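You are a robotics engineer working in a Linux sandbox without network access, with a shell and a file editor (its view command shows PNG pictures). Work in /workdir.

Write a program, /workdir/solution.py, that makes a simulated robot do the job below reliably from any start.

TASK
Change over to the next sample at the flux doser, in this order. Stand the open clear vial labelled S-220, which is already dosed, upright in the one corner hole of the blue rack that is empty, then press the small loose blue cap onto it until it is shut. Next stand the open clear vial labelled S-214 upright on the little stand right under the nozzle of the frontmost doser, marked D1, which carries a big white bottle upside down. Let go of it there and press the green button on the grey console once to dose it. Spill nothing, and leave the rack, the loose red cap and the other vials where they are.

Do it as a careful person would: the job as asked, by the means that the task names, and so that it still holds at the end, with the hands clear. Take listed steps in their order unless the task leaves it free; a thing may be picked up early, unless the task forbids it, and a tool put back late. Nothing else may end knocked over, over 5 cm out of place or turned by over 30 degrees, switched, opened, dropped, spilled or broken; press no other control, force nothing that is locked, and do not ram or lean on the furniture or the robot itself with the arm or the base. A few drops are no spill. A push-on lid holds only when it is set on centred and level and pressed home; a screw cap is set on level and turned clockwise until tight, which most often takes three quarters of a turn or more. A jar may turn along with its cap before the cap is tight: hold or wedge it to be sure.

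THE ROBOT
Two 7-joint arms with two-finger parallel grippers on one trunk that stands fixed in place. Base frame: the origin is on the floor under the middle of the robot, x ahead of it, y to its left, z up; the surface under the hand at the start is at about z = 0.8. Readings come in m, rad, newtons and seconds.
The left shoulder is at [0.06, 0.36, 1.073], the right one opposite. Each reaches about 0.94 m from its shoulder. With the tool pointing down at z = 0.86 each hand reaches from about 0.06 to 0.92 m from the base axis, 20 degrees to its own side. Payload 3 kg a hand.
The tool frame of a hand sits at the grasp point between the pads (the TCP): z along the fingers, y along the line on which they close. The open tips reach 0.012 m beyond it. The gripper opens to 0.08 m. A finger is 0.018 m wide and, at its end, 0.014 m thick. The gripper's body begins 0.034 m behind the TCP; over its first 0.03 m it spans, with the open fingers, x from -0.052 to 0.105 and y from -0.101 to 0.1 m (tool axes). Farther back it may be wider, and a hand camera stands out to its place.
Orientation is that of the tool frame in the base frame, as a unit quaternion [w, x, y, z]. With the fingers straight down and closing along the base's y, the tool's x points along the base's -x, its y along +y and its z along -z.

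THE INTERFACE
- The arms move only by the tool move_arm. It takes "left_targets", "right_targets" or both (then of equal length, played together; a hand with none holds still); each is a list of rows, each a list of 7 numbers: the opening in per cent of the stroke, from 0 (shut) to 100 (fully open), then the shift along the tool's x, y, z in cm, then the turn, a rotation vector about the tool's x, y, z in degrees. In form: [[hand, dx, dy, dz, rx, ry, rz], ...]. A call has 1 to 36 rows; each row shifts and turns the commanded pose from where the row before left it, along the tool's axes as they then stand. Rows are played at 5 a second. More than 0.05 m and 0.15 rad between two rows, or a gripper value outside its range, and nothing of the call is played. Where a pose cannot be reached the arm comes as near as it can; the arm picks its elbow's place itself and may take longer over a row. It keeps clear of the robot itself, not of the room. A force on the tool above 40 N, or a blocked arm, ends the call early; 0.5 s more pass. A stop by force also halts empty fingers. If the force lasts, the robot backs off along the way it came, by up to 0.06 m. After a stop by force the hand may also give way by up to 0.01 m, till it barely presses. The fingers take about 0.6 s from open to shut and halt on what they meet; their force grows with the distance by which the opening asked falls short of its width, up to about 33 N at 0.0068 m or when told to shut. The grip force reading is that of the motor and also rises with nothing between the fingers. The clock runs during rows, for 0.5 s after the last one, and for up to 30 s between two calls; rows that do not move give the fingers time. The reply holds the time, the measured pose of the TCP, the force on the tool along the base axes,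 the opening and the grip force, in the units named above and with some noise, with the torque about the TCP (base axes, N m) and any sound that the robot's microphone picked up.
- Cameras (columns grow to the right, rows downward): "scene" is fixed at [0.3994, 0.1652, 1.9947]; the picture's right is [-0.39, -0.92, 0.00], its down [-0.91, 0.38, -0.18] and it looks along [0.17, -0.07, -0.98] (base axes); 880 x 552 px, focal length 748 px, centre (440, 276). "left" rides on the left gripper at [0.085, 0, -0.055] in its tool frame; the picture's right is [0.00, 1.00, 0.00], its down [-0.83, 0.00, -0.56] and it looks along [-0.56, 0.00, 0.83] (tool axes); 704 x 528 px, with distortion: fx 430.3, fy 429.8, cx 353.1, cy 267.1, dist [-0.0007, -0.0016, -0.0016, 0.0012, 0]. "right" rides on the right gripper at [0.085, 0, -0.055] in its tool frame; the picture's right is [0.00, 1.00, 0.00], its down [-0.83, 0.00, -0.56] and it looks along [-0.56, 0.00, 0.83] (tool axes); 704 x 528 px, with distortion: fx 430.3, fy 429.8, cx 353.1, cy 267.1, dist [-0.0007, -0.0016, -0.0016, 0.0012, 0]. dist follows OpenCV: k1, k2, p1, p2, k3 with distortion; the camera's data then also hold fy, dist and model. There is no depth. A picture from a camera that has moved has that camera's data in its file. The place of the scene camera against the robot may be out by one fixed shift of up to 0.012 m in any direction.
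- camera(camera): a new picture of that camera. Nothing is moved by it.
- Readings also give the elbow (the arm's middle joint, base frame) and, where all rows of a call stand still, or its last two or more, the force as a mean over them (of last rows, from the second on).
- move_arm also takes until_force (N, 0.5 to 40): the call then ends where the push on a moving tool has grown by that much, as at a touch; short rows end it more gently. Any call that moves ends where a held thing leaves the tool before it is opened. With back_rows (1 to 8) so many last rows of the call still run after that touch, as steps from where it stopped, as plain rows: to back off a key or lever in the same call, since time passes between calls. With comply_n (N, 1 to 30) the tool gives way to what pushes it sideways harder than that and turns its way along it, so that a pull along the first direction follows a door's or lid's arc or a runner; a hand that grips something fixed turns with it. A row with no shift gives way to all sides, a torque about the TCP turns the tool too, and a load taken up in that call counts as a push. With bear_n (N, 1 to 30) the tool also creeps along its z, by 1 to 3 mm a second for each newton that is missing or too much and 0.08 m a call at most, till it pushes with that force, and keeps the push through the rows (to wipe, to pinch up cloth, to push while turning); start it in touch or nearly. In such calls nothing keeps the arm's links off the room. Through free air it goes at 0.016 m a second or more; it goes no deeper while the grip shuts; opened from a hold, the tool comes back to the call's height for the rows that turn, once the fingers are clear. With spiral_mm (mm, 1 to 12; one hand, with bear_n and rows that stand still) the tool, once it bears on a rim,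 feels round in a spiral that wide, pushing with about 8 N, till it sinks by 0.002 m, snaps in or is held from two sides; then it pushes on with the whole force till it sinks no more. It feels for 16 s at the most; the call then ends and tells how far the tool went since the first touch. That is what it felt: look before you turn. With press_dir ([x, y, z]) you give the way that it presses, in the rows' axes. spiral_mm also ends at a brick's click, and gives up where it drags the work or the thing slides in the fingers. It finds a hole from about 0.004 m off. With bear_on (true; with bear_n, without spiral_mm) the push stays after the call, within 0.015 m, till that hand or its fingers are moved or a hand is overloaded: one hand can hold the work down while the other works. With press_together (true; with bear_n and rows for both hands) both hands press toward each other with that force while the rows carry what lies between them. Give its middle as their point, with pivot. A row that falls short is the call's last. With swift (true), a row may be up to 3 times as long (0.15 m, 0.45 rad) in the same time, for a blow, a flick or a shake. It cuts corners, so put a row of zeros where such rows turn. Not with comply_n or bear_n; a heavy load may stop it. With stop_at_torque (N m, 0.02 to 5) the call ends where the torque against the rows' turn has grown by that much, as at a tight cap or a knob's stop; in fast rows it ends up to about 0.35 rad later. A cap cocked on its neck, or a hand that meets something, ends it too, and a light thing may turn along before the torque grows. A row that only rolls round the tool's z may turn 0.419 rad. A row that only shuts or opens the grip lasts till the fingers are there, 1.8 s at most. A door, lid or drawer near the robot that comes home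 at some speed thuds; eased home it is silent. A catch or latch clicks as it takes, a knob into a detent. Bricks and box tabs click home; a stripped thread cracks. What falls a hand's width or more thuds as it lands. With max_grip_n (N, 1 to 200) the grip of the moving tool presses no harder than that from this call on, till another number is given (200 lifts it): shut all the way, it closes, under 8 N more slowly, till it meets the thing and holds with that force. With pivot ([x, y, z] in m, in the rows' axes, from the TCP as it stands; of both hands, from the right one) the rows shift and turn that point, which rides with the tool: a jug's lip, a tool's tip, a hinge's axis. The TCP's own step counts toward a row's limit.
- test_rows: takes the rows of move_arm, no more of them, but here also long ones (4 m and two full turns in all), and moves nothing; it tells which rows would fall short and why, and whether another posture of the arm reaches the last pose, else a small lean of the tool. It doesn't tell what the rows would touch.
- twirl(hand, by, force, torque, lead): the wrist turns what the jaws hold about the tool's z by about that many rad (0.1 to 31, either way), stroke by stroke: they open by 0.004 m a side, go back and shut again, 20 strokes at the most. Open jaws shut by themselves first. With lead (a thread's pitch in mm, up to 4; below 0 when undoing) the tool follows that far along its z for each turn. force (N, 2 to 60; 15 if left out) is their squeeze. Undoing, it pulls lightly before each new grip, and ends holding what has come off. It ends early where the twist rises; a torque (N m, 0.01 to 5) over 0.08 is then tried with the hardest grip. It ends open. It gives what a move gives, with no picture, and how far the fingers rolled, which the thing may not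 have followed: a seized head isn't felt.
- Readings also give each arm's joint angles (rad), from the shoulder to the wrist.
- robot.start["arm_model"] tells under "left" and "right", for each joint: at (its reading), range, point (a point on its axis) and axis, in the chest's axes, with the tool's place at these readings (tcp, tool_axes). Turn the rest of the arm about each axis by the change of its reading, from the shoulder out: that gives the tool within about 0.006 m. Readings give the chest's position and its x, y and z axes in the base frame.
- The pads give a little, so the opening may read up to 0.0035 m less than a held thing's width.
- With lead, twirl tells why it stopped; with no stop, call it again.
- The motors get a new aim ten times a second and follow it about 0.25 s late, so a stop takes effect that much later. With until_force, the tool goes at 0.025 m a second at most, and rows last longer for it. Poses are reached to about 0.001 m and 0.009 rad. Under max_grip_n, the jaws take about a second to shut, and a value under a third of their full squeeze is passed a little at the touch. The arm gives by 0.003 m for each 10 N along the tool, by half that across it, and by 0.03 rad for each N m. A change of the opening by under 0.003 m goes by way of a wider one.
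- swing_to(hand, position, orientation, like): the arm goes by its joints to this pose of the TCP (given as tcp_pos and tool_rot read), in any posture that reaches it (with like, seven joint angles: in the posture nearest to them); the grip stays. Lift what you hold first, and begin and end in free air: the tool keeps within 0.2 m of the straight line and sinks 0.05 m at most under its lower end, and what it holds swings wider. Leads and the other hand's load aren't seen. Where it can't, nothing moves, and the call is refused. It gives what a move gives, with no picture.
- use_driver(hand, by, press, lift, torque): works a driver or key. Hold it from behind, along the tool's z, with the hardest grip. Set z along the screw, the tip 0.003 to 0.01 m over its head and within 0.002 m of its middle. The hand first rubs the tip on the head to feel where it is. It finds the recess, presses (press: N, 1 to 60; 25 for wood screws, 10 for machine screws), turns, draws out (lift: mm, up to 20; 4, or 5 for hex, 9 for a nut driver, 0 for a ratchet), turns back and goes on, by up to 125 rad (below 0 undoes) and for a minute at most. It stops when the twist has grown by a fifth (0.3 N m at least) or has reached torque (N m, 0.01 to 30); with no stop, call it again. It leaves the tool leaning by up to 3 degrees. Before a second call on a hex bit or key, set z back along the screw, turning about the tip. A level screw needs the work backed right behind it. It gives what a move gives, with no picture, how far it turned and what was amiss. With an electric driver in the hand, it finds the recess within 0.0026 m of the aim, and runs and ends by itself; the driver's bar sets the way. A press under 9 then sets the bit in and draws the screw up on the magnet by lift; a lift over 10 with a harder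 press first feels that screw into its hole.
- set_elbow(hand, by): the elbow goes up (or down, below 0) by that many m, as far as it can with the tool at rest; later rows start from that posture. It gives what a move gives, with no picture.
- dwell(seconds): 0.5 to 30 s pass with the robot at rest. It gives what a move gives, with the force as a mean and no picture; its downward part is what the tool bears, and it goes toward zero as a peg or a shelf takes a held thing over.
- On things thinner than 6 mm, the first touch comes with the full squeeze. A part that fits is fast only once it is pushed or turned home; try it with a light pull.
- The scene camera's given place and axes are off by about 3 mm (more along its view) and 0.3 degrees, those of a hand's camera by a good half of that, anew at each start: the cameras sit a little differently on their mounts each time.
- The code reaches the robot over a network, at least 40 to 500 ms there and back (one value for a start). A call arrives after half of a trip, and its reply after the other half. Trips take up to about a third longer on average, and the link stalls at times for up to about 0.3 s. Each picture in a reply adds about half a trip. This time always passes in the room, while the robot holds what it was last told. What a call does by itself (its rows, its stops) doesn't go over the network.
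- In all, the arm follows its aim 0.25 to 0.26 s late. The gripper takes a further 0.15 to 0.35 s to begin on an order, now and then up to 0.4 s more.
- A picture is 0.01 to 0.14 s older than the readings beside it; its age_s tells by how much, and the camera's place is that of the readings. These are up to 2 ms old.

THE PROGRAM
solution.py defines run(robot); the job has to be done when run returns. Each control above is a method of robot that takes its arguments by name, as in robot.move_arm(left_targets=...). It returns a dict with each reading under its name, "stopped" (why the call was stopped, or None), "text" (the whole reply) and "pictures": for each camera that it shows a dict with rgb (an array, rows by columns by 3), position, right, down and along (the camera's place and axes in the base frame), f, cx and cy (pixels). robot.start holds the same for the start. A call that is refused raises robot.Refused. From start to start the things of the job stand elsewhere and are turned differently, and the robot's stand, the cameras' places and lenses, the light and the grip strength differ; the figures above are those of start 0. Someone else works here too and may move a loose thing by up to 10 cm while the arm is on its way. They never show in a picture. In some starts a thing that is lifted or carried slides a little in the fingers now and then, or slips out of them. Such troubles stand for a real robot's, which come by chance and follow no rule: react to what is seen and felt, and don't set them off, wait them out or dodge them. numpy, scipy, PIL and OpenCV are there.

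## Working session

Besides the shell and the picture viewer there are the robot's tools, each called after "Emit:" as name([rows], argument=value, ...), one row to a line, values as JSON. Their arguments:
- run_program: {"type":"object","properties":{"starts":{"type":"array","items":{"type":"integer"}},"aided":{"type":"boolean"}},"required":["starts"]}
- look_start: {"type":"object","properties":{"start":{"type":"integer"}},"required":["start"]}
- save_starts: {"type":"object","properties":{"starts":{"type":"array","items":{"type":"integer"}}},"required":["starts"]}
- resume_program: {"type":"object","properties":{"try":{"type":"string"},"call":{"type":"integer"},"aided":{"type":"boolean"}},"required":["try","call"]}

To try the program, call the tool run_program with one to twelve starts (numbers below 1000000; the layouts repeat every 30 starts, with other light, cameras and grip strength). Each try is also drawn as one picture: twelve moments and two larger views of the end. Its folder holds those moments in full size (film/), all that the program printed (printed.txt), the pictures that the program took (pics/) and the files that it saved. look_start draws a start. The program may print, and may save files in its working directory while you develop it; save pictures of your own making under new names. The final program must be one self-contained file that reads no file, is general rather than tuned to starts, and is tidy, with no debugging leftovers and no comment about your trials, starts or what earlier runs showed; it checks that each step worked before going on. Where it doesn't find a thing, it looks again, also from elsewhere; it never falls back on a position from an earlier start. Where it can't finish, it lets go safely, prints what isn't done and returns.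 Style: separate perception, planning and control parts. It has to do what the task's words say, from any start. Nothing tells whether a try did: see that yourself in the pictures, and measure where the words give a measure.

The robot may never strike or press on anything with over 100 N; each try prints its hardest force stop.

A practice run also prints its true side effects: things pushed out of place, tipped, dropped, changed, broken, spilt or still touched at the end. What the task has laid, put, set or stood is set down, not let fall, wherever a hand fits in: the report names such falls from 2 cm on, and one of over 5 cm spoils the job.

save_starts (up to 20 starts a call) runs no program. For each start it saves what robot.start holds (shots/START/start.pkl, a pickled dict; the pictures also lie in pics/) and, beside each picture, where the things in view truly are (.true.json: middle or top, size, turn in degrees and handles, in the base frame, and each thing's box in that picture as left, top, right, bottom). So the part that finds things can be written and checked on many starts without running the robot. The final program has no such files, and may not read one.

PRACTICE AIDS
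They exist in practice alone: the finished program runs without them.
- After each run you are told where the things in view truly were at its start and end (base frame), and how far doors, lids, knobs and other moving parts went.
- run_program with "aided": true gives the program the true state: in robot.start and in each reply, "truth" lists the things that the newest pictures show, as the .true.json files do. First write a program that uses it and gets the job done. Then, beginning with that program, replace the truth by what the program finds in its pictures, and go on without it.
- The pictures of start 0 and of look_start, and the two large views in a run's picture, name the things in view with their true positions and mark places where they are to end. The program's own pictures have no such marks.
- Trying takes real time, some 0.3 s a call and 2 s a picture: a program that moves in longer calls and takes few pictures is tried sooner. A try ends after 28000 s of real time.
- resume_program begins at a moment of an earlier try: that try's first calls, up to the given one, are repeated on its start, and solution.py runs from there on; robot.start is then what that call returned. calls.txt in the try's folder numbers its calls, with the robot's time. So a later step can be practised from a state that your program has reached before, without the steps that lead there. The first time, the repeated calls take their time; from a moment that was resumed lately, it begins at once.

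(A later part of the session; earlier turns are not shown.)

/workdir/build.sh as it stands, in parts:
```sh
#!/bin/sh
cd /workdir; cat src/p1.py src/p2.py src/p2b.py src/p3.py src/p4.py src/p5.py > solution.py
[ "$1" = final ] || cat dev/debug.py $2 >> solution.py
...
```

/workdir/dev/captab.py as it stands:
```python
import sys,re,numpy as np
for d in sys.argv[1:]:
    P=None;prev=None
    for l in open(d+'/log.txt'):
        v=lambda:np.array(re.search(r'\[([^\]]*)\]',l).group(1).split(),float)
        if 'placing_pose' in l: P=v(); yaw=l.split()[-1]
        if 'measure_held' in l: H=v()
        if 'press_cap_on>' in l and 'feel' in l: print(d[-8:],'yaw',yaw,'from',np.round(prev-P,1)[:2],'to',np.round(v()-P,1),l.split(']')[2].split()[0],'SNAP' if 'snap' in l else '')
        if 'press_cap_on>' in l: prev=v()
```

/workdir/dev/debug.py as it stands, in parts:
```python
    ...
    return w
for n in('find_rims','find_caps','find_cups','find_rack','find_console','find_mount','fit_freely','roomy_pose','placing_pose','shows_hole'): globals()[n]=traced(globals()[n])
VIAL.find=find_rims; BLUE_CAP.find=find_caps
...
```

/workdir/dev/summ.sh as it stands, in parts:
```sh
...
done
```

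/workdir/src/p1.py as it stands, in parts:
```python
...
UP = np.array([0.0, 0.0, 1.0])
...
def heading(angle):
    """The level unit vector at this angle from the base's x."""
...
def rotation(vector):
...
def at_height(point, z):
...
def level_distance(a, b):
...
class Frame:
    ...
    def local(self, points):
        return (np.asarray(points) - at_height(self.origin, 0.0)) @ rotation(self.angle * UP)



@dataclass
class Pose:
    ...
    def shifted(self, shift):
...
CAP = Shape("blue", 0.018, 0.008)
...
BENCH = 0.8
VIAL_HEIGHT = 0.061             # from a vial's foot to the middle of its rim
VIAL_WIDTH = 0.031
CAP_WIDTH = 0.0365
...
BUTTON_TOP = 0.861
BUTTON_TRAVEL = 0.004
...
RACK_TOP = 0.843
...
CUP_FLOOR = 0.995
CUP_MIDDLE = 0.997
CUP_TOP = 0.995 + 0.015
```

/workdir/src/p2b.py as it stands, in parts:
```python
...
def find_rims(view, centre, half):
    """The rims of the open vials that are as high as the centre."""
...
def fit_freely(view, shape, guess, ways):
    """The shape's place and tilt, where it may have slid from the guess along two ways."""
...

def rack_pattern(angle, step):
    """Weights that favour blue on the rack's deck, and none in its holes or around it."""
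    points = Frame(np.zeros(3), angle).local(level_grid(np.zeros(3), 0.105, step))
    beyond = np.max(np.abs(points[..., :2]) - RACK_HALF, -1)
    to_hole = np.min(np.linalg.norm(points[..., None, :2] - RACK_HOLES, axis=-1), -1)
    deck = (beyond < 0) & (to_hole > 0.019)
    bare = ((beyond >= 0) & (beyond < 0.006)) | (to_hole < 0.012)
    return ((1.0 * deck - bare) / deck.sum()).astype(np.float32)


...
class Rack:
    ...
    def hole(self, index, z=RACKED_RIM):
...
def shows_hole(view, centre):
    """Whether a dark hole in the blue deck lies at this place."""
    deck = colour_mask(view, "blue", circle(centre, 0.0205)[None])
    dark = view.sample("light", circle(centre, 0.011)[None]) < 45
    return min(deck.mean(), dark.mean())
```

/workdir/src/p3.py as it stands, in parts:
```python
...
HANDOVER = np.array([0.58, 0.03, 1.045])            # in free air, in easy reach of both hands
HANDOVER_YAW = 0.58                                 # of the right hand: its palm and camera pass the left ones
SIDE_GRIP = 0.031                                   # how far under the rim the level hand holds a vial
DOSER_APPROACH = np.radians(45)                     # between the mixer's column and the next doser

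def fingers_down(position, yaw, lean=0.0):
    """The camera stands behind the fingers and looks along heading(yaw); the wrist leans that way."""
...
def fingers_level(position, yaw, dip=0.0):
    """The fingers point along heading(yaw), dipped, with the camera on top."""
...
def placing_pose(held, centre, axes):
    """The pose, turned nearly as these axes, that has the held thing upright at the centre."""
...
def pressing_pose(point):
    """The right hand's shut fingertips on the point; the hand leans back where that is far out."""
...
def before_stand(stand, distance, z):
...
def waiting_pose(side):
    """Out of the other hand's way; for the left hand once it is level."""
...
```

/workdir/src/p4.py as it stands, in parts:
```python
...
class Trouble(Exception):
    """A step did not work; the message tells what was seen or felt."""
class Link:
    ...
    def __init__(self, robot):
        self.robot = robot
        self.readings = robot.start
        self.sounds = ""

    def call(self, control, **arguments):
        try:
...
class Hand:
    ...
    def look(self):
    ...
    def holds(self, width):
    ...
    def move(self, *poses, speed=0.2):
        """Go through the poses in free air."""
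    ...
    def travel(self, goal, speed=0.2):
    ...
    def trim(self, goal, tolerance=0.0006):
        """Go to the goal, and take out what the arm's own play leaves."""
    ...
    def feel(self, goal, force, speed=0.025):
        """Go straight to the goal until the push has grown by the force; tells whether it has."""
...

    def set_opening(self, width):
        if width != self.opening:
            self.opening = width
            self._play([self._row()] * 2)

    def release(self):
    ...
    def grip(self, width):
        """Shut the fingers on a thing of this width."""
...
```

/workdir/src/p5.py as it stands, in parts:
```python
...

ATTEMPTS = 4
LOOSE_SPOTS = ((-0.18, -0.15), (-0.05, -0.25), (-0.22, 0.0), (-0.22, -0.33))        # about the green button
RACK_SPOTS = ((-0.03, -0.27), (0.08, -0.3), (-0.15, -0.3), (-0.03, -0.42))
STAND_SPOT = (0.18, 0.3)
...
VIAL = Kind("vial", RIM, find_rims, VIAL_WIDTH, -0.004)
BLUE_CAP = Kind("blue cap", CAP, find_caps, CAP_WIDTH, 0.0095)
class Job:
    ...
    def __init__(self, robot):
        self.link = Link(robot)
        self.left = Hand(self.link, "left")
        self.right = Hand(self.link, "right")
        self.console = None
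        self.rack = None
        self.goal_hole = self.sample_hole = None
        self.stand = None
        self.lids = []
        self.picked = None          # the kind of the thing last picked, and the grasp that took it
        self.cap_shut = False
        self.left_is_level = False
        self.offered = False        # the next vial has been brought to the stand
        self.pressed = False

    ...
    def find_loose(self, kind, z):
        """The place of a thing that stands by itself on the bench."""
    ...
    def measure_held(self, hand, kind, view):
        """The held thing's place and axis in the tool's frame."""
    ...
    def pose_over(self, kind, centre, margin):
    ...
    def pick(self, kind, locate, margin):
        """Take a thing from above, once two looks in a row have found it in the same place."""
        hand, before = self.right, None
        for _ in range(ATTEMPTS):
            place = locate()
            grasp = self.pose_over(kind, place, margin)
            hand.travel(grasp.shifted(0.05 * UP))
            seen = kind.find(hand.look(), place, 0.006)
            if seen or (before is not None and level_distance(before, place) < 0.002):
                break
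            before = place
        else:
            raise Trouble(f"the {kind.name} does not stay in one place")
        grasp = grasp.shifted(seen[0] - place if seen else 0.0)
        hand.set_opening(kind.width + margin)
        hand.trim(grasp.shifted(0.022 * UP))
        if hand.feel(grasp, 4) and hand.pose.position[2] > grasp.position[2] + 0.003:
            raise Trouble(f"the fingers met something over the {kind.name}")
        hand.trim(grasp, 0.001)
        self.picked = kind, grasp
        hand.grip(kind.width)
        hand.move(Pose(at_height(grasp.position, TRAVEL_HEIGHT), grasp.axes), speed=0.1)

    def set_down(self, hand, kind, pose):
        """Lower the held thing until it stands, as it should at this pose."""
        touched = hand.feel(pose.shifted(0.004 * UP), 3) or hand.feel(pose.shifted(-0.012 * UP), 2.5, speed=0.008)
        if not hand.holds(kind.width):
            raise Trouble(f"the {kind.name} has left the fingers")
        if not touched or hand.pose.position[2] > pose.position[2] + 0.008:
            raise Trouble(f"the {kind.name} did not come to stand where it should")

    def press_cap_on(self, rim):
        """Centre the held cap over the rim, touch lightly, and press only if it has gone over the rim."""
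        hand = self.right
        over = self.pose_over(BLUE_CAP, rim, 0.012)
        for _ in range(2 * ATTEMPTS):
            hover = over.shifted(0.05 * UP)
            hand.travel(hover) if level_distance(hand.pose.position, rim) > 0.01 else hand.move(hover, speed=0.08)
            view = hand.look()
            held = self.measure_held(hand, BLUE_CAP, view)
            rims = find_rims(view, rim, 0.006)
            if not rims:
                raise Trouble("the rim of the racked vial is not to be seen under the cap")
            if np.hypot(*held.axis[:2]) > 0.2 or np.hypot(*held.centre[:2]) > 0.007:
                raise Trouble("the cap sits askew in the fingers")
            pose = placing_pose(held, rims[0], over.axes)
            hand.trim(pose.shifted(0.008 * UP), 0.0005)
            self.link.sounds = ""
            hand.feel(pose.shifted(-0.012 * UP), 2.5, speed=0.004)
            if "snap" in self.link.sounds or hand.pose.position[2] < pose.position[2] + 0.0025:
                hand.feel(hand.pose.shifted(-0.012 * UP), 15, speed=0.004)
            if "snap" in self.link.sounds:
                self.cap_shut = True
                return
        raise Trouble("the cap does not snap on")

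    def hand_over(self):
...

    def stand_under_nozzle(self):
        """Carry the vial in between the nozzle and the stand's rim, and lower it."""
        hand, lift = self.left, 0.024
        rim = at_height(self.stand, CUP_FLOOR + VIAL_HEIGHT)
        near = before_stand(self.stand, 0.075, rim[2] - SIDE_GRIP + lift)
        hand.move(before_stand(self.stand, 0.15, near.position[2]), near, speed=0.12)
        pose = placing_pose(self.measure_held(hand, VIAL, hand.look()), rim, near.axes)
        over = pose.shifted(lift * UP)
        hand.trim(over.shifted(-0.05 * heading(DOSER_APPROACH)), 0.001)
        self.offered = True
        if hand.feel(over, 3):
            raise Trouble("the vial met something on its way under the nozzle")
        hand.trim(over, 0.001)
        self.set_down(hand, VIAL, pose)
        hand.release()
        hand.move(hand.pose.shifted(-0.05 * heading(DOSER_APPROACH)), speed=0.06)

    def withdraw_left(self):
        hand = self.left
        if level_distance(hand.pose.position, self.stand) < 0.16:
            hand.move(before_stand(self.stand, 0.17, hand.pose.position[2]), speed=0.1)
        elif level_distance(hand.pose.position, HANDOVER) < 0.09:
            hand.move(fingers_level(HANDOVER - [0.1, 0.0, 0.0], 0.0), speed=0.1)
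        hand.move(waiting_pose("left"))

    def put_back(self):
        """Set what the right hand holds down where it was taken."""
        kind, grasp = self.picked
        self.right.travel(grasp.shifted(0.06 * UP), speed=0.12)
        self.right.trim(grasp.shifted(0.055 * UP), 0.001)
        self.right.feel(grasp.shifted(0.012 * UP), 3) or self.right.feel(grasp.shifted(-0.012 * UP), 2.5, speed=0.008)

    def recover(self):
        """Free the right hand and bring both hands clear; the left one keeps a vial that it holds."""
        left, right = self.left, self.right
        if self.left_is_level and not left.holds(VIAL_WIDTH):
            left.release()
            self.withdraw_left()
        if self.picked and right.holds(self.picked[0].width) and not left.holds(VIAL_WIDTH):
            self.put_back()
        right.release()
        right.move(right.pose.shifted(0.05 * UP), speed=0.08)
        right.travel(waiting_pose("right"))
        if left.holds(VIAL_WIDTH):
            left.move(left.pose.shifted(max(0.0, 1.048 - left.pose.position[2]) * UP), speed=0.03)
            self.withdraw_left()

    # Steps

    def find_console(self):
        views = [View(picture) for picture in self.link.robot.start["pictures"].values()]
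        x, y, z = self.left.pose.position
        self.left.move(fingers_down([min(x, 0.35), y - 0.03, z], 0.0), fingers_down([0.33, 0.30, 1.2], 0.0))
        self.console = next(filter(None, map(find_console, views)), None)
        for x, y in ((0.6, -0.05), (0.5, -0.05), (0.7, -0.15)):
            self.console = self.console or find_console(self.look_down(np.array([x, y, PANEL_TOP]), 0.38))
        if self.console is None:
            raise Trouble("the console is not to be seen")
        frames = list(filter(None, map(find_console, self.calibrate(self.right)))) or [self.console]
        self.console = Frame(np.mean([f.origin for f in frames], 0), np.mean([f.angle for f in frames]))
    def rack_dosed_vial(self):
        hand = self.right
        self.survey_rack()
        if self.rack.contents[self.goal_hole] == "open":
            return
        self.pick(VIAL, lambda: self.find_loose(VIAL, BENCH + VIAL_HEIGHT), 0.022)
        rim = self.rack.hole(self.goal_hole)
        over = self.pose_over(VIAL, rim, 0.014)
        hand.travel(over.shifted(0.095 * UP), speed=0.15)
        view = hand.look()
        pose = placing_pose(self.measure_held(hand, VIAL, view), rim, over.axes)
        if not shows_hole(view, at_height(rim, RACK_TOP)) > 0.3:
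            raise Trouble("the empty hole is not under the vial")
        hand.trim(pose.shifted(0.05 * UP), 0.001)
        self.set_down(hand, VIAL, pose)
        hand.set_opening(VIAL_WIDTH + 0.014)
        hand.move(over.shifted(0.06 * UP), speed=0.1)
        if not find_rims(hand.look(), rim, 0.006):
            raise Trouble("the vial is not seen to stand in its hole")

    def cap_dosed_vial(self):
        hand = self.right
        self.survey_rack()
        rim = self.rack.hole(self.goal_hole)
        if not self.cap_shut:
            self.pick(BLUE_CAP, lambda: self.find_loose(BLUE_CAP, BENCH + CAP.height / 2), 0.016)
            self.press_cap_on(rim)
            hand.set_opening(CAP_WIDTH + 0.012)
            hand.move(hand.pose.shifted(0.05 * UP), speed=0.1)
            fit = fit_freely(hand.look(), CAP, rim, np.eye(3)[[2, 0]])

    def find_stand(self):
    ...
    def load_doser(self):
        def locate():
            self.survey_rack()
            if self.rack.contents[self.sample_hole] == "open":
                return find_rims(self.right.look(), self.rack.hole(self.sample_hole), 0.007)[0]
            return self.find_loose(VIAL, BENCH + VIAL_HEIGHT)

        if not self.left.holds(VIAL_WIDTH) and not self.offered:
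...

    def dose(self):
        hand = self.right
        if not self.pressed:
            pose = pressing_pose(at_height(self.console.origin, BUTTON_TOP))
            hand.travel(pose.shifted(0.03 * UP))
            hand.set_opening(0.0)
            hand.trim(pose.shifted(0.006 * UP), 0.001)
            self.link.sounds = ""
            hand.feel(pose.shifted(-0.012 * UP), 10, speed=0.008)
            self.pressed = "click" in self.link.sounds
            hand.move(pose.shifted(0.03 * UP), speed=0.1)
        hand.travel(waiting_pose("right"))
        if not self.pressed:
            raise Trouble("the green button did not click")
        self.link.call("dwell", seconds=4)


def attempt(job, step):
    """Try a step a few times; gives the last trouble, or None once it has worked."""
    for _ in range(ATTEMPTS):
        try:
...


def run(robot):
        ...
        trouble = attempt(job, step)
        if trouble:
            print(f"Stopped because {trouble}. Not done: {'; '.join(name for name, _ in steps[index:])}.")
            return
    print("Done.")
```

View /workdir/start0/pics/000_scene.png

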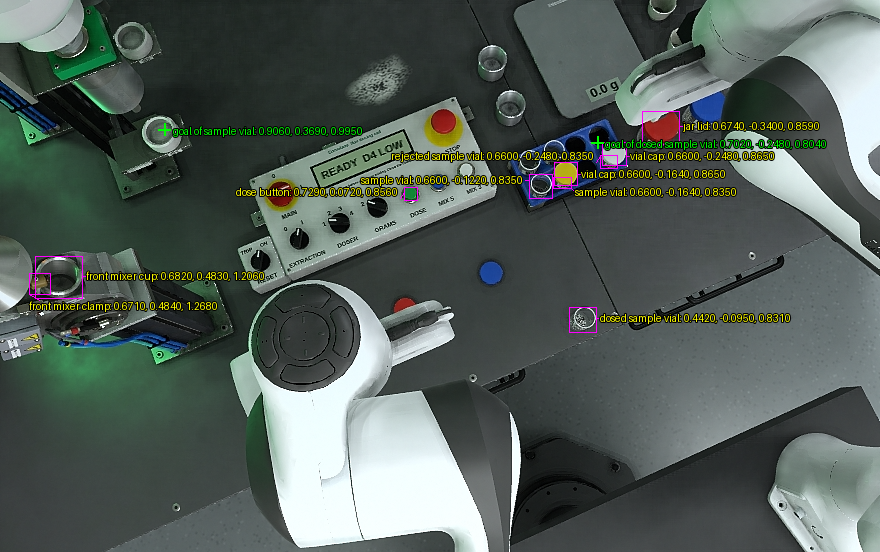

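```bash
cd /workdir && python3 dev/captab.py runs/014_* && dev/summ.sh runs/014_* && ls runs/014_start1 runs/014_start1/film && cat runs/014_start1/log.txt | cut -c1-210 | sed -n 20,75p
```

```text
4_start1 yaw 33 from [-0.4  0.1] to [0.1 0.1 4.2] 2.5 
4_start1 yaw 33 from [ 0.1 -0.2] to [0.3 0.  4.4] 2.5 
4_start1 yaw 33 from [-0.1  0.1] to [-0.2  0.4 -0.1] 2.5 SNAP
4_start1 yaw 33 from [-0.2  0.4] to [ 1.3 -0.2 -0.6] 15 
_start10 yaw 11 from [-0.2 -0.2] to [ 0.2 -0.1  4. ] 2.5 
_start10 yaw 11 from [0.2 0. ] to [ 0.6 -0.1 -0.4] 2.5 SNAP
_start10 yaw 11 from [ 0.6 -0.1] to [ 0.9  0.5 -0.5] 15 
_start12 yaw 9 from [-0.6 -0.1] to [-0.4  0.1  4.1] 2.5 
_start12 yaw 9 from [-0.3  0. ] to [0.7 0.4 0.9] 2.5 
_start12 yaw 9 from [0.7 0.4] to [ 0.9  0.4 -0.3] 15 SNAP
4_start2 yaw 41 from [0.  0.3] to [-0.1  0.6  4.4] 2.5 
4_start2 yaw 41 from [-0.1  0.3] to [ 1.2 -0.1 -0.2] 2.5 SNAP
4_start2 yaw 41 from [ 1.2 -0.1] to [ 0.5 -0.8 -0.5] 15 
_start25 yaw 28 from [ 0.  -0.3] to [0.1 0.  1.5] 2.5 
_start25 yaw 28 from [0.1 0. ] to [1.2 0.1 0. ] 15 SNAP
4_start7 yaw 61 from [ 0.  -0.6] to [ 0.3 -0.2  0.8] 2.5 SNAP
4_start7 yaw 61 from [ 0.3 -0.2] to [ 1.5 -0.6  0.4] 15 
== runs/014_start1 Done.
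TROUBLE the right hand was stopped: stopped in row 12 (right hand): the held thing left the tool; the commanded pose is now the measured one
 mounts 225 222 room 10.2 18.7 49.0 49.1 7.0 3.7 hole 0.79  heard snap click capTouches 4
 [-3.8 -1.1 -3.8] [ -2.1 -0.9] 0.93; [-0.7 -0.3 10.1] [ 0. -0.2] 0.97; [-1. -0.5 10.1] [ 0.2 -0.3] 0.97; [-0.8 -0.6 10.4] [ 0.3 -0.2] 0.97; [ 1.5 -0.6 -3.6] [ 0. -0.2] 0.96; [31.1 0.7 1.3] [ -0.3 -0.4] 0.95;
== runs/014_start10 Done.
 mounts 231 258 room 12.1 12.1 46.1 12.5 3.5 hole 0.92  heard snap click capTouches 3
 [-1.3 -0.9 -4.3] [ -0.1 -0.1] 0.97; [ 0.5 -0.7 13.8] [ -0.2 0.5] 0.93; [ 0.2 -0.6 14. ] [ -0.2 0.5] 0.94; [ 3.8 -0.8 -4.1] [ 2.5 -0.] 0.95; [31.9 -0.3 3.1] [ -1. 2. ] 0.99;
== runs/014_start12 Done.
 mounts 206 239 room 79.4 18.1 24.6 19.0 3.3 hole 0.83  heard snap click capTouches 3
 [-0.8 -0.2 -3.4] [ 0.7 -0.4] 0.97; [-1. -0.4 9.6] [ -0.4 -0.5] 0.99; [-1. -0. 9.7] [ -0.7 -0.3] 0.99; [-0.9 -0.9 -3.8] [ 0.6 -0.5] 0.97; [32.2 -0.9 -0.8] [ -0.4 -0.3] 0.97;
== runs/014_start2 Done.
 mounts 240 230 room 43.1 16.9 42.3 12.2 3.4 hole 0.79  heard snap click capTouches 3
 [ 0.7 0.4 -3.6] [ 0.3 0.3] 0.95; [-0.9 0.2 10.4] [ -0.6 0.1] 0.96; [-0.4 0. 10.7] [ -0.7 -0.] 0.96; [-0.3 0.6 -4.3] [ 0.4 0.7] 0.98; [31.4 -0.9 -0.5] [ -0.1 -0.3] 0.97;
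== runs/014_start25 Done.
 mounts 246 251 room 108.1 18.4 50.5 6.2 3.5 hole 0.79  heard snap click capTouches 2
 [ 1. 1. -5.6] [ 0.4 1.2] 0.99; [0. 1. 9.2] [ -0. 0.4] 1.00; [ 0.6 0.8 -4.9] [ -0.1 -0.2] 0.92; [30.7 -0.2 0.6] [ -0.3 0. ] 0.97;
== runs/014_start7 Done.
 mounts 241 222 room 71.8 12.0 47.8 12.4 3.9 hole 0.92  heard snap click capTouches 2
 [-1.1 0.5 -4.5] [ 0.2 0.7] 0.90; [-0.3 0.5 10. ] [ -0.6 0.] 0.88; [-0.3 0.9 -4.1] [ 0.3 0.1] 0.97; [30.7 -0.1 -0. ] [ -0.2 -0.8] 0.99;
runs/014_start1:
calls.txt
film
film.png
log.txt
pics
printed.txt
solution.py
views.pkl

runs/014_start1/film:
00_0s.png
01_27s.png
02_48s.png
03_67s.png
04_86s.png
05_108s.png
06_144s.png
07_173s.png
08_210s.png
09_256s.png
10_303s.png
11_343s.png
   find_console Frame [677.6  20.7 858. ] 1.1
   find_console Frame [678.3  21.9 858. ] 0.4
   find_console Frame [678.2  22.3 858. ] -0.0
27.0 survey_rack>guesses>look_down>travel>move r 14 [ 643.1 -210.4 1151.7] w 79.8 F [-0.4 -1.1 -0.6]  
  pic 4 right
     T vial cap (0.701, -0.351, 0.865) 0
     T blank vial (0.729, -0.262, 0.835) 0
     T small vial rack (0.712, -0.286, 0.821) 0
   find_rack Rack [ 711.5 -286.6  843. ] -81.0 ocecooee
31.3 rack_dosed_vial>survey_rack>look_down>travel>move r 12 [ 706.6 -247.7  991.8] w 79.8 F [ 0.   0.3 -1.1]  
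  pic 5 right
     T rejected sample vial (0.701, -0.351, 0.835) 0
   find_rack Rack [ 711.9 -286.6  843. ] -81.0 ocecooee
36.3 find_loose>guesses>look_down>travel>move r 16 [ 534.2 -111.6 1151.7] w 79.8 F [ 0.6  0.3 -1.2]  
  pic 6 right
   find_rims [619.5 -63.2 861. ]
41.5 <lambda>>find_loose>look_down>travel>move r 19 [600.1 -27.9 992.3] w 79.8 F [ 0.2  0.3 -0.3]  
  pic 7 right
   find_rims [619.1 -63.9 861. ]
   roomy_pose Pose [619.1 -63.9 857. ] yaw -0
     room 10.2
48.2 attempt>rack_dosed_vial>pick>travel>move r 28 [619.9 -64.  907. ] w 79.8 F [-1.4 -0.3  0.9]  
  pic 8 right
   find_rims [619.1 -63.8 861. ]
49.8 attempt>rack_dosed_vial>pick>set_opening r 2 [619.9 -64.1 906.9] w 53.1 F [-0.1 -0.1 -0.1]  
51.8 attempt>rack_dosed_vial>pick>trim>move r 7 [619.3 -63.  879.4] w 53.1 F [ 0.3 -0.4 -0.3]  
52.8 attempt>rack_dosed_vial>pick>trim>move r 2 [619.2 -63.  879.5] w 53.1 F [ 0.6 -0.2 -0.2]  
53.9 attempt>rack_dosed_vial>pick>trim>move r 2 [620.  -63.8 878.6] w 53.1 F [0.2 0.6 0.6]  
54.9 attempt>rack_dosed_vial>pick>trim>move r 2 [619.5 -63.8 879.6] w 53.1 F [ 0.  -0.1 -0.5]  
55.9 attempt>rack_dosed_vial>pick>trim>move r 2 [619.1 -64.3 879. ] w 53.1 F [0.8 0.  0.6]  
57.5 attempt>rack_dosed_vial>pick>feel r 5 [618.4 -63.3 857.2] w 53.1 F [-1.   0.7  0.1] 4 
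59.5 attempt>rack_dosed_vial>pick>grip r 3 [618.6 -63.6 857.1] w 31.2 F [ 0.8 -0.1 -0.9]  
62.3 attempt>rack_dosed_vial>pick>move r 11 [618.4 -63.9 960.2] w 31.2 F [ 0.4 -0.3 -0.2]  
   roomy_pose Pose [ 742.5 -345.6  861. ] yaw 1
     room 18.7
66.6 attempt>rack_dosed_vial>travel>move r 18 [ 743.9 -344.6  956.5] w 30.8 F [ 1.2 -0.2 -0.1]  
  pic 9 right
     T dosed sample vial (0.747, -0.344, 0.93) 2
   fit_freely Fit [ 747.7 -345.6  960.4] axis [ 1.7 -0.9 57.3] sup 0.93
   measure_held Fit [-3.8 -1.1 -3.8] axis [ -2.1  -0.9 -57.3] sup 0.93
   placing_pose Pose [ 738.8 -344.7  861. ] yaw 1
   shows_hole 0.7916666666666666
69.3 attempt>rack_dosed_vial>trim>move r 8 [ 738.9 -345.5  910. ] w 30.8 F [ 0.9 -0.7  0.3]  
70.3 attempt>rack_dosed_vial>trim>move r 2 [ 738.5 -344.8  910.3] w 30.8 F [ 0.2 -0.5  1. ]  
72.9 attempt>rack_dosed_vial>set_down>feel r 10 [ 739.  -344.6  866.4] w 30.7 F [-0.3  0.8 -0.1] 3 
74.5 attempt>rack_dosed_vial>set_down>feel r 11 [ 739.4 -344.5  860.9] w 30.7 F [0.5 0.  1.2] 2.5 stopped in row 5 (right hand): TOUCH
76.1 attempt>rack_dosed_vial>set_opening r 2 [ 739.5 -344.5  861. ] w 44.4 F [-0.2  0.3  0.6]  
78.5 attempt>rack_dosed_vial>move r 9 [ 741.8 -345.7  920.8] w 44.4 F [ 0.1 -0.1  0.4]  
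  pic 10 right
     T dosed sample vial (0.743, -0.345, 0.835) 0
     T blank vial (0.73, -0.262, 0.835) 0
   find_rims [ 742.2 -345.5  865. ]
80.2 attempt>cap_dosed_vial>survey_rack>look_down>set_opening r 2 [ 741.8 -345.7  920.7] w 79.5 F [ 0.2 -0.7  0.2]  
85.6 cap_dosed_vial>survey_rack>look_down>travel>move r 24 [ 706.6 -246.7  991.5] w 79.5 F [ 0.7  0.3 -0.3]  
  pic 11 right
   find_rack Rack [ 711.8 -286.8  843. ] -81.0 ocecooeo
```

```bash
cd /workdir && grep -h -A1 "cap_dosed_vial>move" runs/014_*/log.txt >/dev/null; for d in runs/014_*; do awk '/cap_dosed_vial>move/{f=1} f&&/fit_freely/{print; exit}' $d/log.txt; grep "dose>" $d/log.txt | tail -4 | cut -c1-170 | head -2; done; cat dev/x1.py | head -20
```

```text
   fit_freely Fit [ 741.9 -346.1  865. ] axis [ 0.8  0.6 57.3] sup 0.93
327.6 attempt>dose>trim>move r 2 [678.2  20.8 879.3] w 0.1 F [0.  0.  0.3]  
330.5 attempt>dose>feel r 12 [678.4  21.8 870.1] w 0.1 F [ 0.  -1.   2.4] 10 stopped in row 11 (right hand): TOUCH heard: click
   fit_freely Fit [ 674.3 -218.5  865.3] axis [ 1.5  0.3 57.3] sup 0.99
272.1 attempt>dose>trim>move r 7 [578.7 -28.7 878.3] w 0.0 F [-0.4  1.1  0.8]  
274.8 attempt>dose>feel r 11 [578.8 -28.2 869.8] w 0.0 F [-0.6 -1.   2.9] 10 stopped in row 10 (right hand): TOUCH heard: click
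   fit_freely Fit [ 449.8 -298.   864.5] axis [ 0.8  0.2 57.3] sup 0.97
298.2 attempt>dose>trim>move r 2 [529.4  22.7 879.4] w 0.0 F [0.5 0.5 0.2]  
301.4 attempt>dose>feel r 12 [529.7  22.2 869.9] w 0.0 F [ 0.5 -0.5  2.5] 10 stopped in row 12 (right hand): TOUCH heard: click
   fit_freely Fit [ 729.4 -247.7  864.6] axis [ 0.5  0.7 57.3] sup 0.90
331.5 attempt>dose>trim>move r 2 [678.3  71.8 879.1] w 0.0 F [ 0.   0.1 -0.1]  
334.6 attempt>dose>feel r 12 [678.7  73.1 869.9] w 0.0 F [-0.2 -0.8  3. ] 10 stopped in row 11 (right hand): TOUCH heard: click
   fit_freely Fit [ 829.9 -247.5  865.5] axis [ 0.8  0.3 57.3] sup 0.92
287.5 attempt>dose>trim>move r 2 [780.5  74.  880.4] w 0.0 F [ 0.6 -0.5  1.2]  
290.6 attempt>dose>feel r 12 [780.5  74.4 872.2] w 0.0 F [ 0.  -1.5  2.8] 10 stopped in row 11 (right hand): TOUCH heard: click
   fit_freely Fit [ 693.4 -285.1  865.6] axis [ 0.1  1.4 57.3] sup 0.93
324.9 attempt>dose>trim>move r 7 [678.9  23.6 878.8] w 0.0 F [-0.3 -0.8  0.2]  
328.1 attempt>dose>feel r 12 [679.   23.  869.9] w 0.0 F [-0.2 -1.2  2.7] 10 stopped in row 12 (right hand): TOUCH heard: click

def run(robot):
    J=Job(robot); h=J.right; h.opening=0.0; h.mount=np.array([0.3,-1.2,0.6,-3.9,-0.3,-0.4])/1000; P0=h.pose
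    rim=np.array([0.7016,-0.2481,0.865]); over=fingers_down(rim+0.0095*UP,np.radians(10))
    for off in OFFS:
        h.move(over.shifted(0.05*UP),speed=0.08); v=h.look()
        held=J.measure_held(h,LID,np.array([0,0,0.0095])); rim=find_rims(v,rim,0.006)[0]
        pose=placing_pose(held,rim,over.axes); G=pose.shifted(np.r_[off,0]/1000)
        h.trim(G.shifted(0.007*UP),0.0004)
        t=h.feel(G.shifted(-0.012*UP),2.5,speed=0.004); tx=J.link.readings['text']
        print(off,mm(held.centre),np.degrees(held.axis[:2]),mm(rim),'->',t,mm(h.pose.position-pose.position),tx[tx.find('heard'):][:20] if 'heard' in tx else '')
        if 'snap' in tx: return
    for F in (5,8,11,14,17,20,25):
        t=h.feel(G.shifted(-0.012*UP),F,speed=0.004); tx=J.link.readings['text']
        print('  ',F,t,mm(h.pose.position-pose.position),h.reading('contact_force'),tx[tx.find('heard'):][:20] if 'heard' in tx else '')
        if 'snap' in tx: print([k for k in J.link.readings if 'left' not in k and 'right' not in k],J.link.readings['stopped']); return
OFFS=[(2,0),(-2,0),(0,2),(0,-2),(1.5,0),(-1.5,0),(0,1.5),(0,-1.5),(1,0),(-1,0),(0,1),(0,-1),(0,0)]
```

```bash
cd /workdir && cp -r src src_ctx2 && python3 - <<'EOF'
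import re
def sub(path, old, new):
    s=open(path).read(); assert s.count(old)==1,(path,old,s.count(old)); open(path,'w').write(s.replace(old,new))
sub('src/p1.py','''@ rotation(self.angle * UP)



@dataclass''','''@ rotation(self.angle * UP)


@dataclass''')
sub('src/p1.py','CUP_TOP = 0.995 + 0.015','CUP_TOP = 1.010')
sub('src/p2b.py','return min(deck.mean(), dark.mean())','return min(deck.mean(), dark.mean()) > 0.3')
sub('src/p2b.py','''def rack_pattern(angle, step):''','''def shows_shut_cap(view, rim):
    """Whether a blue cap sits level and right down on this rim."""
    fit = fit_freely(view, CAP, rim, np.array([UP, heading(0.0)]))
    return fit.support > 0.4 and fit.centre[2] < rim[2] + 0.002 and np.hypot(*fit.axis[:2]) < 0.08


def rack_pattern(angle, step):''')
sub('src/p4.py','''    def set_opening(self, width):''','''    def lower(self, goal):
        """Go down, gently from just over the goal, until what is held stands; tells whether it does."""
        return self.feel(goal.shifted(0.004 * UP), 3) or self.feel(goal.shifted(-0.012 * UP), 2.5, speed=0.008)

    def set_opening(self, width):''')
sub('src/p4.py','''        self.sounds = ""

    def call''','''        self.sounds = ""            # all that was heard since it was last cleared

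    def call''')
p='src/p5.py'
sub(p,'''        self.picked = None          # the kind of the thing last picked, and the grasp that took it
        self.cap_shut = False
''','''        self.picked = None          # the kind of the thing last picked, its place and the grasp that took it
''')
sub(p,'''        grasp = grasp.shifted(seen[0] - place if seen else 0.0)
''','''        if seen:
            grasp, place = grasp.shifted(seen[0] - place), seen[0]
''')
sub(p,'self.picked = kind, grasp\n','self.picked = kind, place, grasp\n')
sub(p,'''        touched = hand.feel(pose.shifted(0.004 * UP), 3) or hand.feel(pose.shifted(-0.012 * UP), 2.5, speed=0.008)
''','''        touched = hand.lower(pose)
''')
sub(p,'''        over = self.pose_over(BLUE_CAP, rim, 0.012)
        for _ in range(2 * ATTEMPTS):
            hover = over.shifted(0.05 * UP)
            hand.travel(hover) if level_distance(hand.pose.position, rim) > 0.01 else hand.move(hover, speed=0.08)
            view = hand.look()
''','''        hover = self.pose_over(BLUE_CAP, rim, 0.012).shifted(0.05 * UP)
        hand.travel(hover)
        for _ in range(2 * ATTEMPTS):
            view = hand.look()
''')
sub(p,'placing_pose(held, rims[0], over.axes)','placing_pose(held, rims[0], hover.axes)')
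sub(p,'''                self.cap_shut = True
                return
        raise Trouble("the cap does not snap on")
''','''                return
            hand.move(hover, speed=0.08)
        raise Trouble("the cap does not snap on")

    def push(self, point, forces, sound):
        """Press once on a point with the shut fingertips, harder until it sounds; tells how deep they went."""
        hand = self.right
        pose = pressing_pose(point)
        hand.travel(pose.shifted(0.03 * UP))
        hand.set_opening(0.0)
        hand.trim(pose.shifted(0.006 * UP), 0.001)
        self.link.sounds = ""
        for force in forces:
            if sound not in self.link.sounds:
                hand.feel(pose.shifted(-0.012 * UP), force, speed=0.008)
        return pose.position[2] - hand.pose.position[2]
''')
sub(p,'''    def stand_under_nozzle(self):''','''    def hand_back(self):
        """Pass the vial from the left hand back to the right one."""
        right, left = self.right, self.left
        offer = fingers_level(HANDOVER, 0.0)
        left.move(offer.shifted([-0.1, 0.0, 0.0]), offer, speed=0.1)
        held = self.measure_held(left, VIAL, left.look())
        take = fingers_down(left.pose.position + left.pose.axes @ held.centre + VIAL.grip * UP, HANDOVER_YAW)
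        right.set_opening(VIAL_WIDTH + 0.016)
        right.travel(take.shifted([-0.05, -0.25, 0.04]))
        right.move(take.shifted(0.04 * UP))
        right.trim(take, 0.001)
        right.grip(VIAL_WIDTH)

    def stand_under_nozzle(self):''')
s=open(p).read()
a=s.index('    def put_back(self):'); b=s.index('    # Steps')
s=s[:a]+'''    def put_back(self):
        """Set what the right hand holds down where it was taken."""
        hand = self.right
        kind, place, pose = self.picked
        hand.travel(pose.shifted(0.095 * UP), speed=0.12)
        with suppress(Trouble):
            pose = placing_pose(self.measure_held(hand, kind, hand.look()), place, pose.axes)
        hand.trim(pose.shifted(0.055 * UP), 0.001)
        hand.lower(pose)

    def recover(self):
        """Free the right hand and bring both hands clear; the left one keeps a vial that it alone holds."""
        left, right = self.left, self.right
        loaded = self.picked and right.holds(self.picked[0].width)
        if self.left_is_level and (loaded or not left.holds(VIAL_WIDTH)):
            left.release()
            self.withdraw_left()
        if loaded:
            self.put_back()
        right.release()
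        right.move(right.pose.shifted(0.05 * UP), speed=0.08)
        right.travel(waiting_pose("right"))
        if left.holds(VIAL_WIDTH):
            left.move(left.pose.shifted(max(0.0, CARRY_HEIGHT - left.pose.position[2]) * UP), speed=0.03)
            self.withdraw_left()

    def give_up(self):
        """Leave both hands empty and clear."""
        with suppress(Trouble):
            if self.left.holds(VIAL_WIDTH):
                self.hand_back()
                self.recover()

'''+s[b:]
open(p,'w').write(s)
sub(p,'if not shows_hole(view, at_height(rim, RACK_TOP)) > 0.3:','if not shows_hole(view, at_height(rim, RACK_TOP)):')
sub(p,'''        if not self.cap_shut:
            self.pick(BLUE_CAP, lambda: self.find_loose(BLUE_CAP, BENCH + CAP.height / 2), 0.016)
            self.press_cap_on(rim)
            hand.set_opening(CAP_WIDTH + 0.012)
            hand.move(hand.pose.shifted(0.05 * UP), speed=0.1)
            fit = fit_freely(hand.look(), CAP, rim, np.eye(3)[[2, 0]])
''','''        if self.rack.contents[self.goal_hole] == "open":
            self.pick(BLUE_CAP, lambda: self.find_loose(BLUE_CAP, BENCH + CAP.height / 2), 0.016)
            self.press_cap_on(rim)
            hand.set_opening(CAP_WIDTH + 0.012)
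        else:
            self.push(rim + CAP.height * UP, [15], "snap")
        hand.move(hand.pose.shifted(0.05 * UP), speed=0.1)
        if not shows_shut_cap(hand.look(), rim):
            raise Trouble("the cap is not seen to sit shut on the vial")
''')
sub(p,'''            if self.rack.contents[self.sample_hole] == "open":
                return find_rims(self.right.look(), self.rack.hole(self.sample_hole), 0.007)[0]
            return self.find_loose(VIAL, BENCH + VIAL_HEIGHT)
''','''            rims = find_rims(self.right.look(), self.rack.hole(self.sample_hole), 0.007)
            return rims[0] if rims else self.find_loose(VIAL, BENCH + VIAL_HEIGHT)
''')
sub(p,'''        hand, lift = self.left, 0.024
        rim = at_height(self.stand, CUP_FLOOR + VIAL_HEIGHT)
        near = before_stand(self.stand, 0.075, rim[2] - SIDE_GRIP + lift)
        hand.move(before_stand(self.stand, 0.15, near.position[2]), near, speed=0.12)
''','''        hand = self.left
        rim = at_height(self.stand, CUP_FLOOR + VIAL_HEIGHT)
        near = before_stand(self.stand, 0.075, CARRY_HEIGHT)
        hand.move(before_stand(self.stand, 0.15, CARRY_HEIGHT), near, speed=0.12)
''')
sub(p,'over = pose.shifted(lift * UP)','over = pose.shifted(STAND_LIFT * UP)')
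s=open(p).read()
a=s.index('    def dose(self):'); b=s.index('def attempt(')
s=s[:a]+'''    def dose(self):
        hand = self.right
        if not self.pressed:
            depth = self.push(at_height(self.console.origin, BUTTON_TOP), [10, 10], "click")
            self.pressed = "click" in self.link.sounds or 0.5 < depth / BUTTON_TRAVEL < 1.5
            hand.move(hand.pose.shifted(0.03 * UP), speed=0.1)
        hand.travel(waiting_pose("right"))
        if not self.pressed:
            raise Trouble("the green button did not give way")
        self.link.call("dwell", seconds=DOSING_TIME)


'''+s[b:]
open(p,'w').write(s)
sub(p,'''        if trouble:
            print(''','''        if trouble:
            job.give_up()
            print(''')
sub(p,'ATTEMPTS = 4\n','ATTEMPTS = 4\nDOSING_TIME = 4\n')
sub('src/p3.py','''DOSER_APPROACH =''','''STAND_LIFT = 0.024                                  # its foot then clears the stand's wall, and its rim the nozzle
CARRY_HEIGHT = CUP_FLOOR + VIAL_HEIGHT - SIDE_GRIP + STAND_LIFT
DOSER_APPROACH =''')
EOF
sed -i "s/'placing_pose','shows_hole')/'placing_pose','shows_hole','shows_shut_cap')/" dev/debug.py
sed -i 's/awk .{printf "%.2f ",$2}.)/awk '"'"'{print $2}'"'"' | xargs)/' dev/summ.sh; cat dev/summ.sh; ./build.sh dev && echo ok
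```

```text
#!/bin/bash
# compact per-run digest
for d in "$@"; do echo "== $d $(tail -1 $d/printed.txt | cut -c1-150)"; grep -h "TROUBLE" $d/log.txt | cut -c1-140
 echo " mounts $(grep find_mount $d/log.txt | awk '{print $NF}' | xargs) room $(grep 'room ' $d/log.txt | awk '{print $2}' | xargs) hole $(grep shows_hole $d/log.txt | awk '{print $2}' | xargs) heard $(grep -o 'heard: [a-z, ]*' $d/log.txt | cut -c8- | xargs) capTouches $(grep -c 'press_cap_on>feel' $d/log.txt)"
 grep measure_held $d/log.txt | sed 's/measure_held Fit//; s/  */ /g; s/ *-\?57\.[0-9]//; s/axis //; s/sup //' | tr '\n' ';'; echo
done
ok
```

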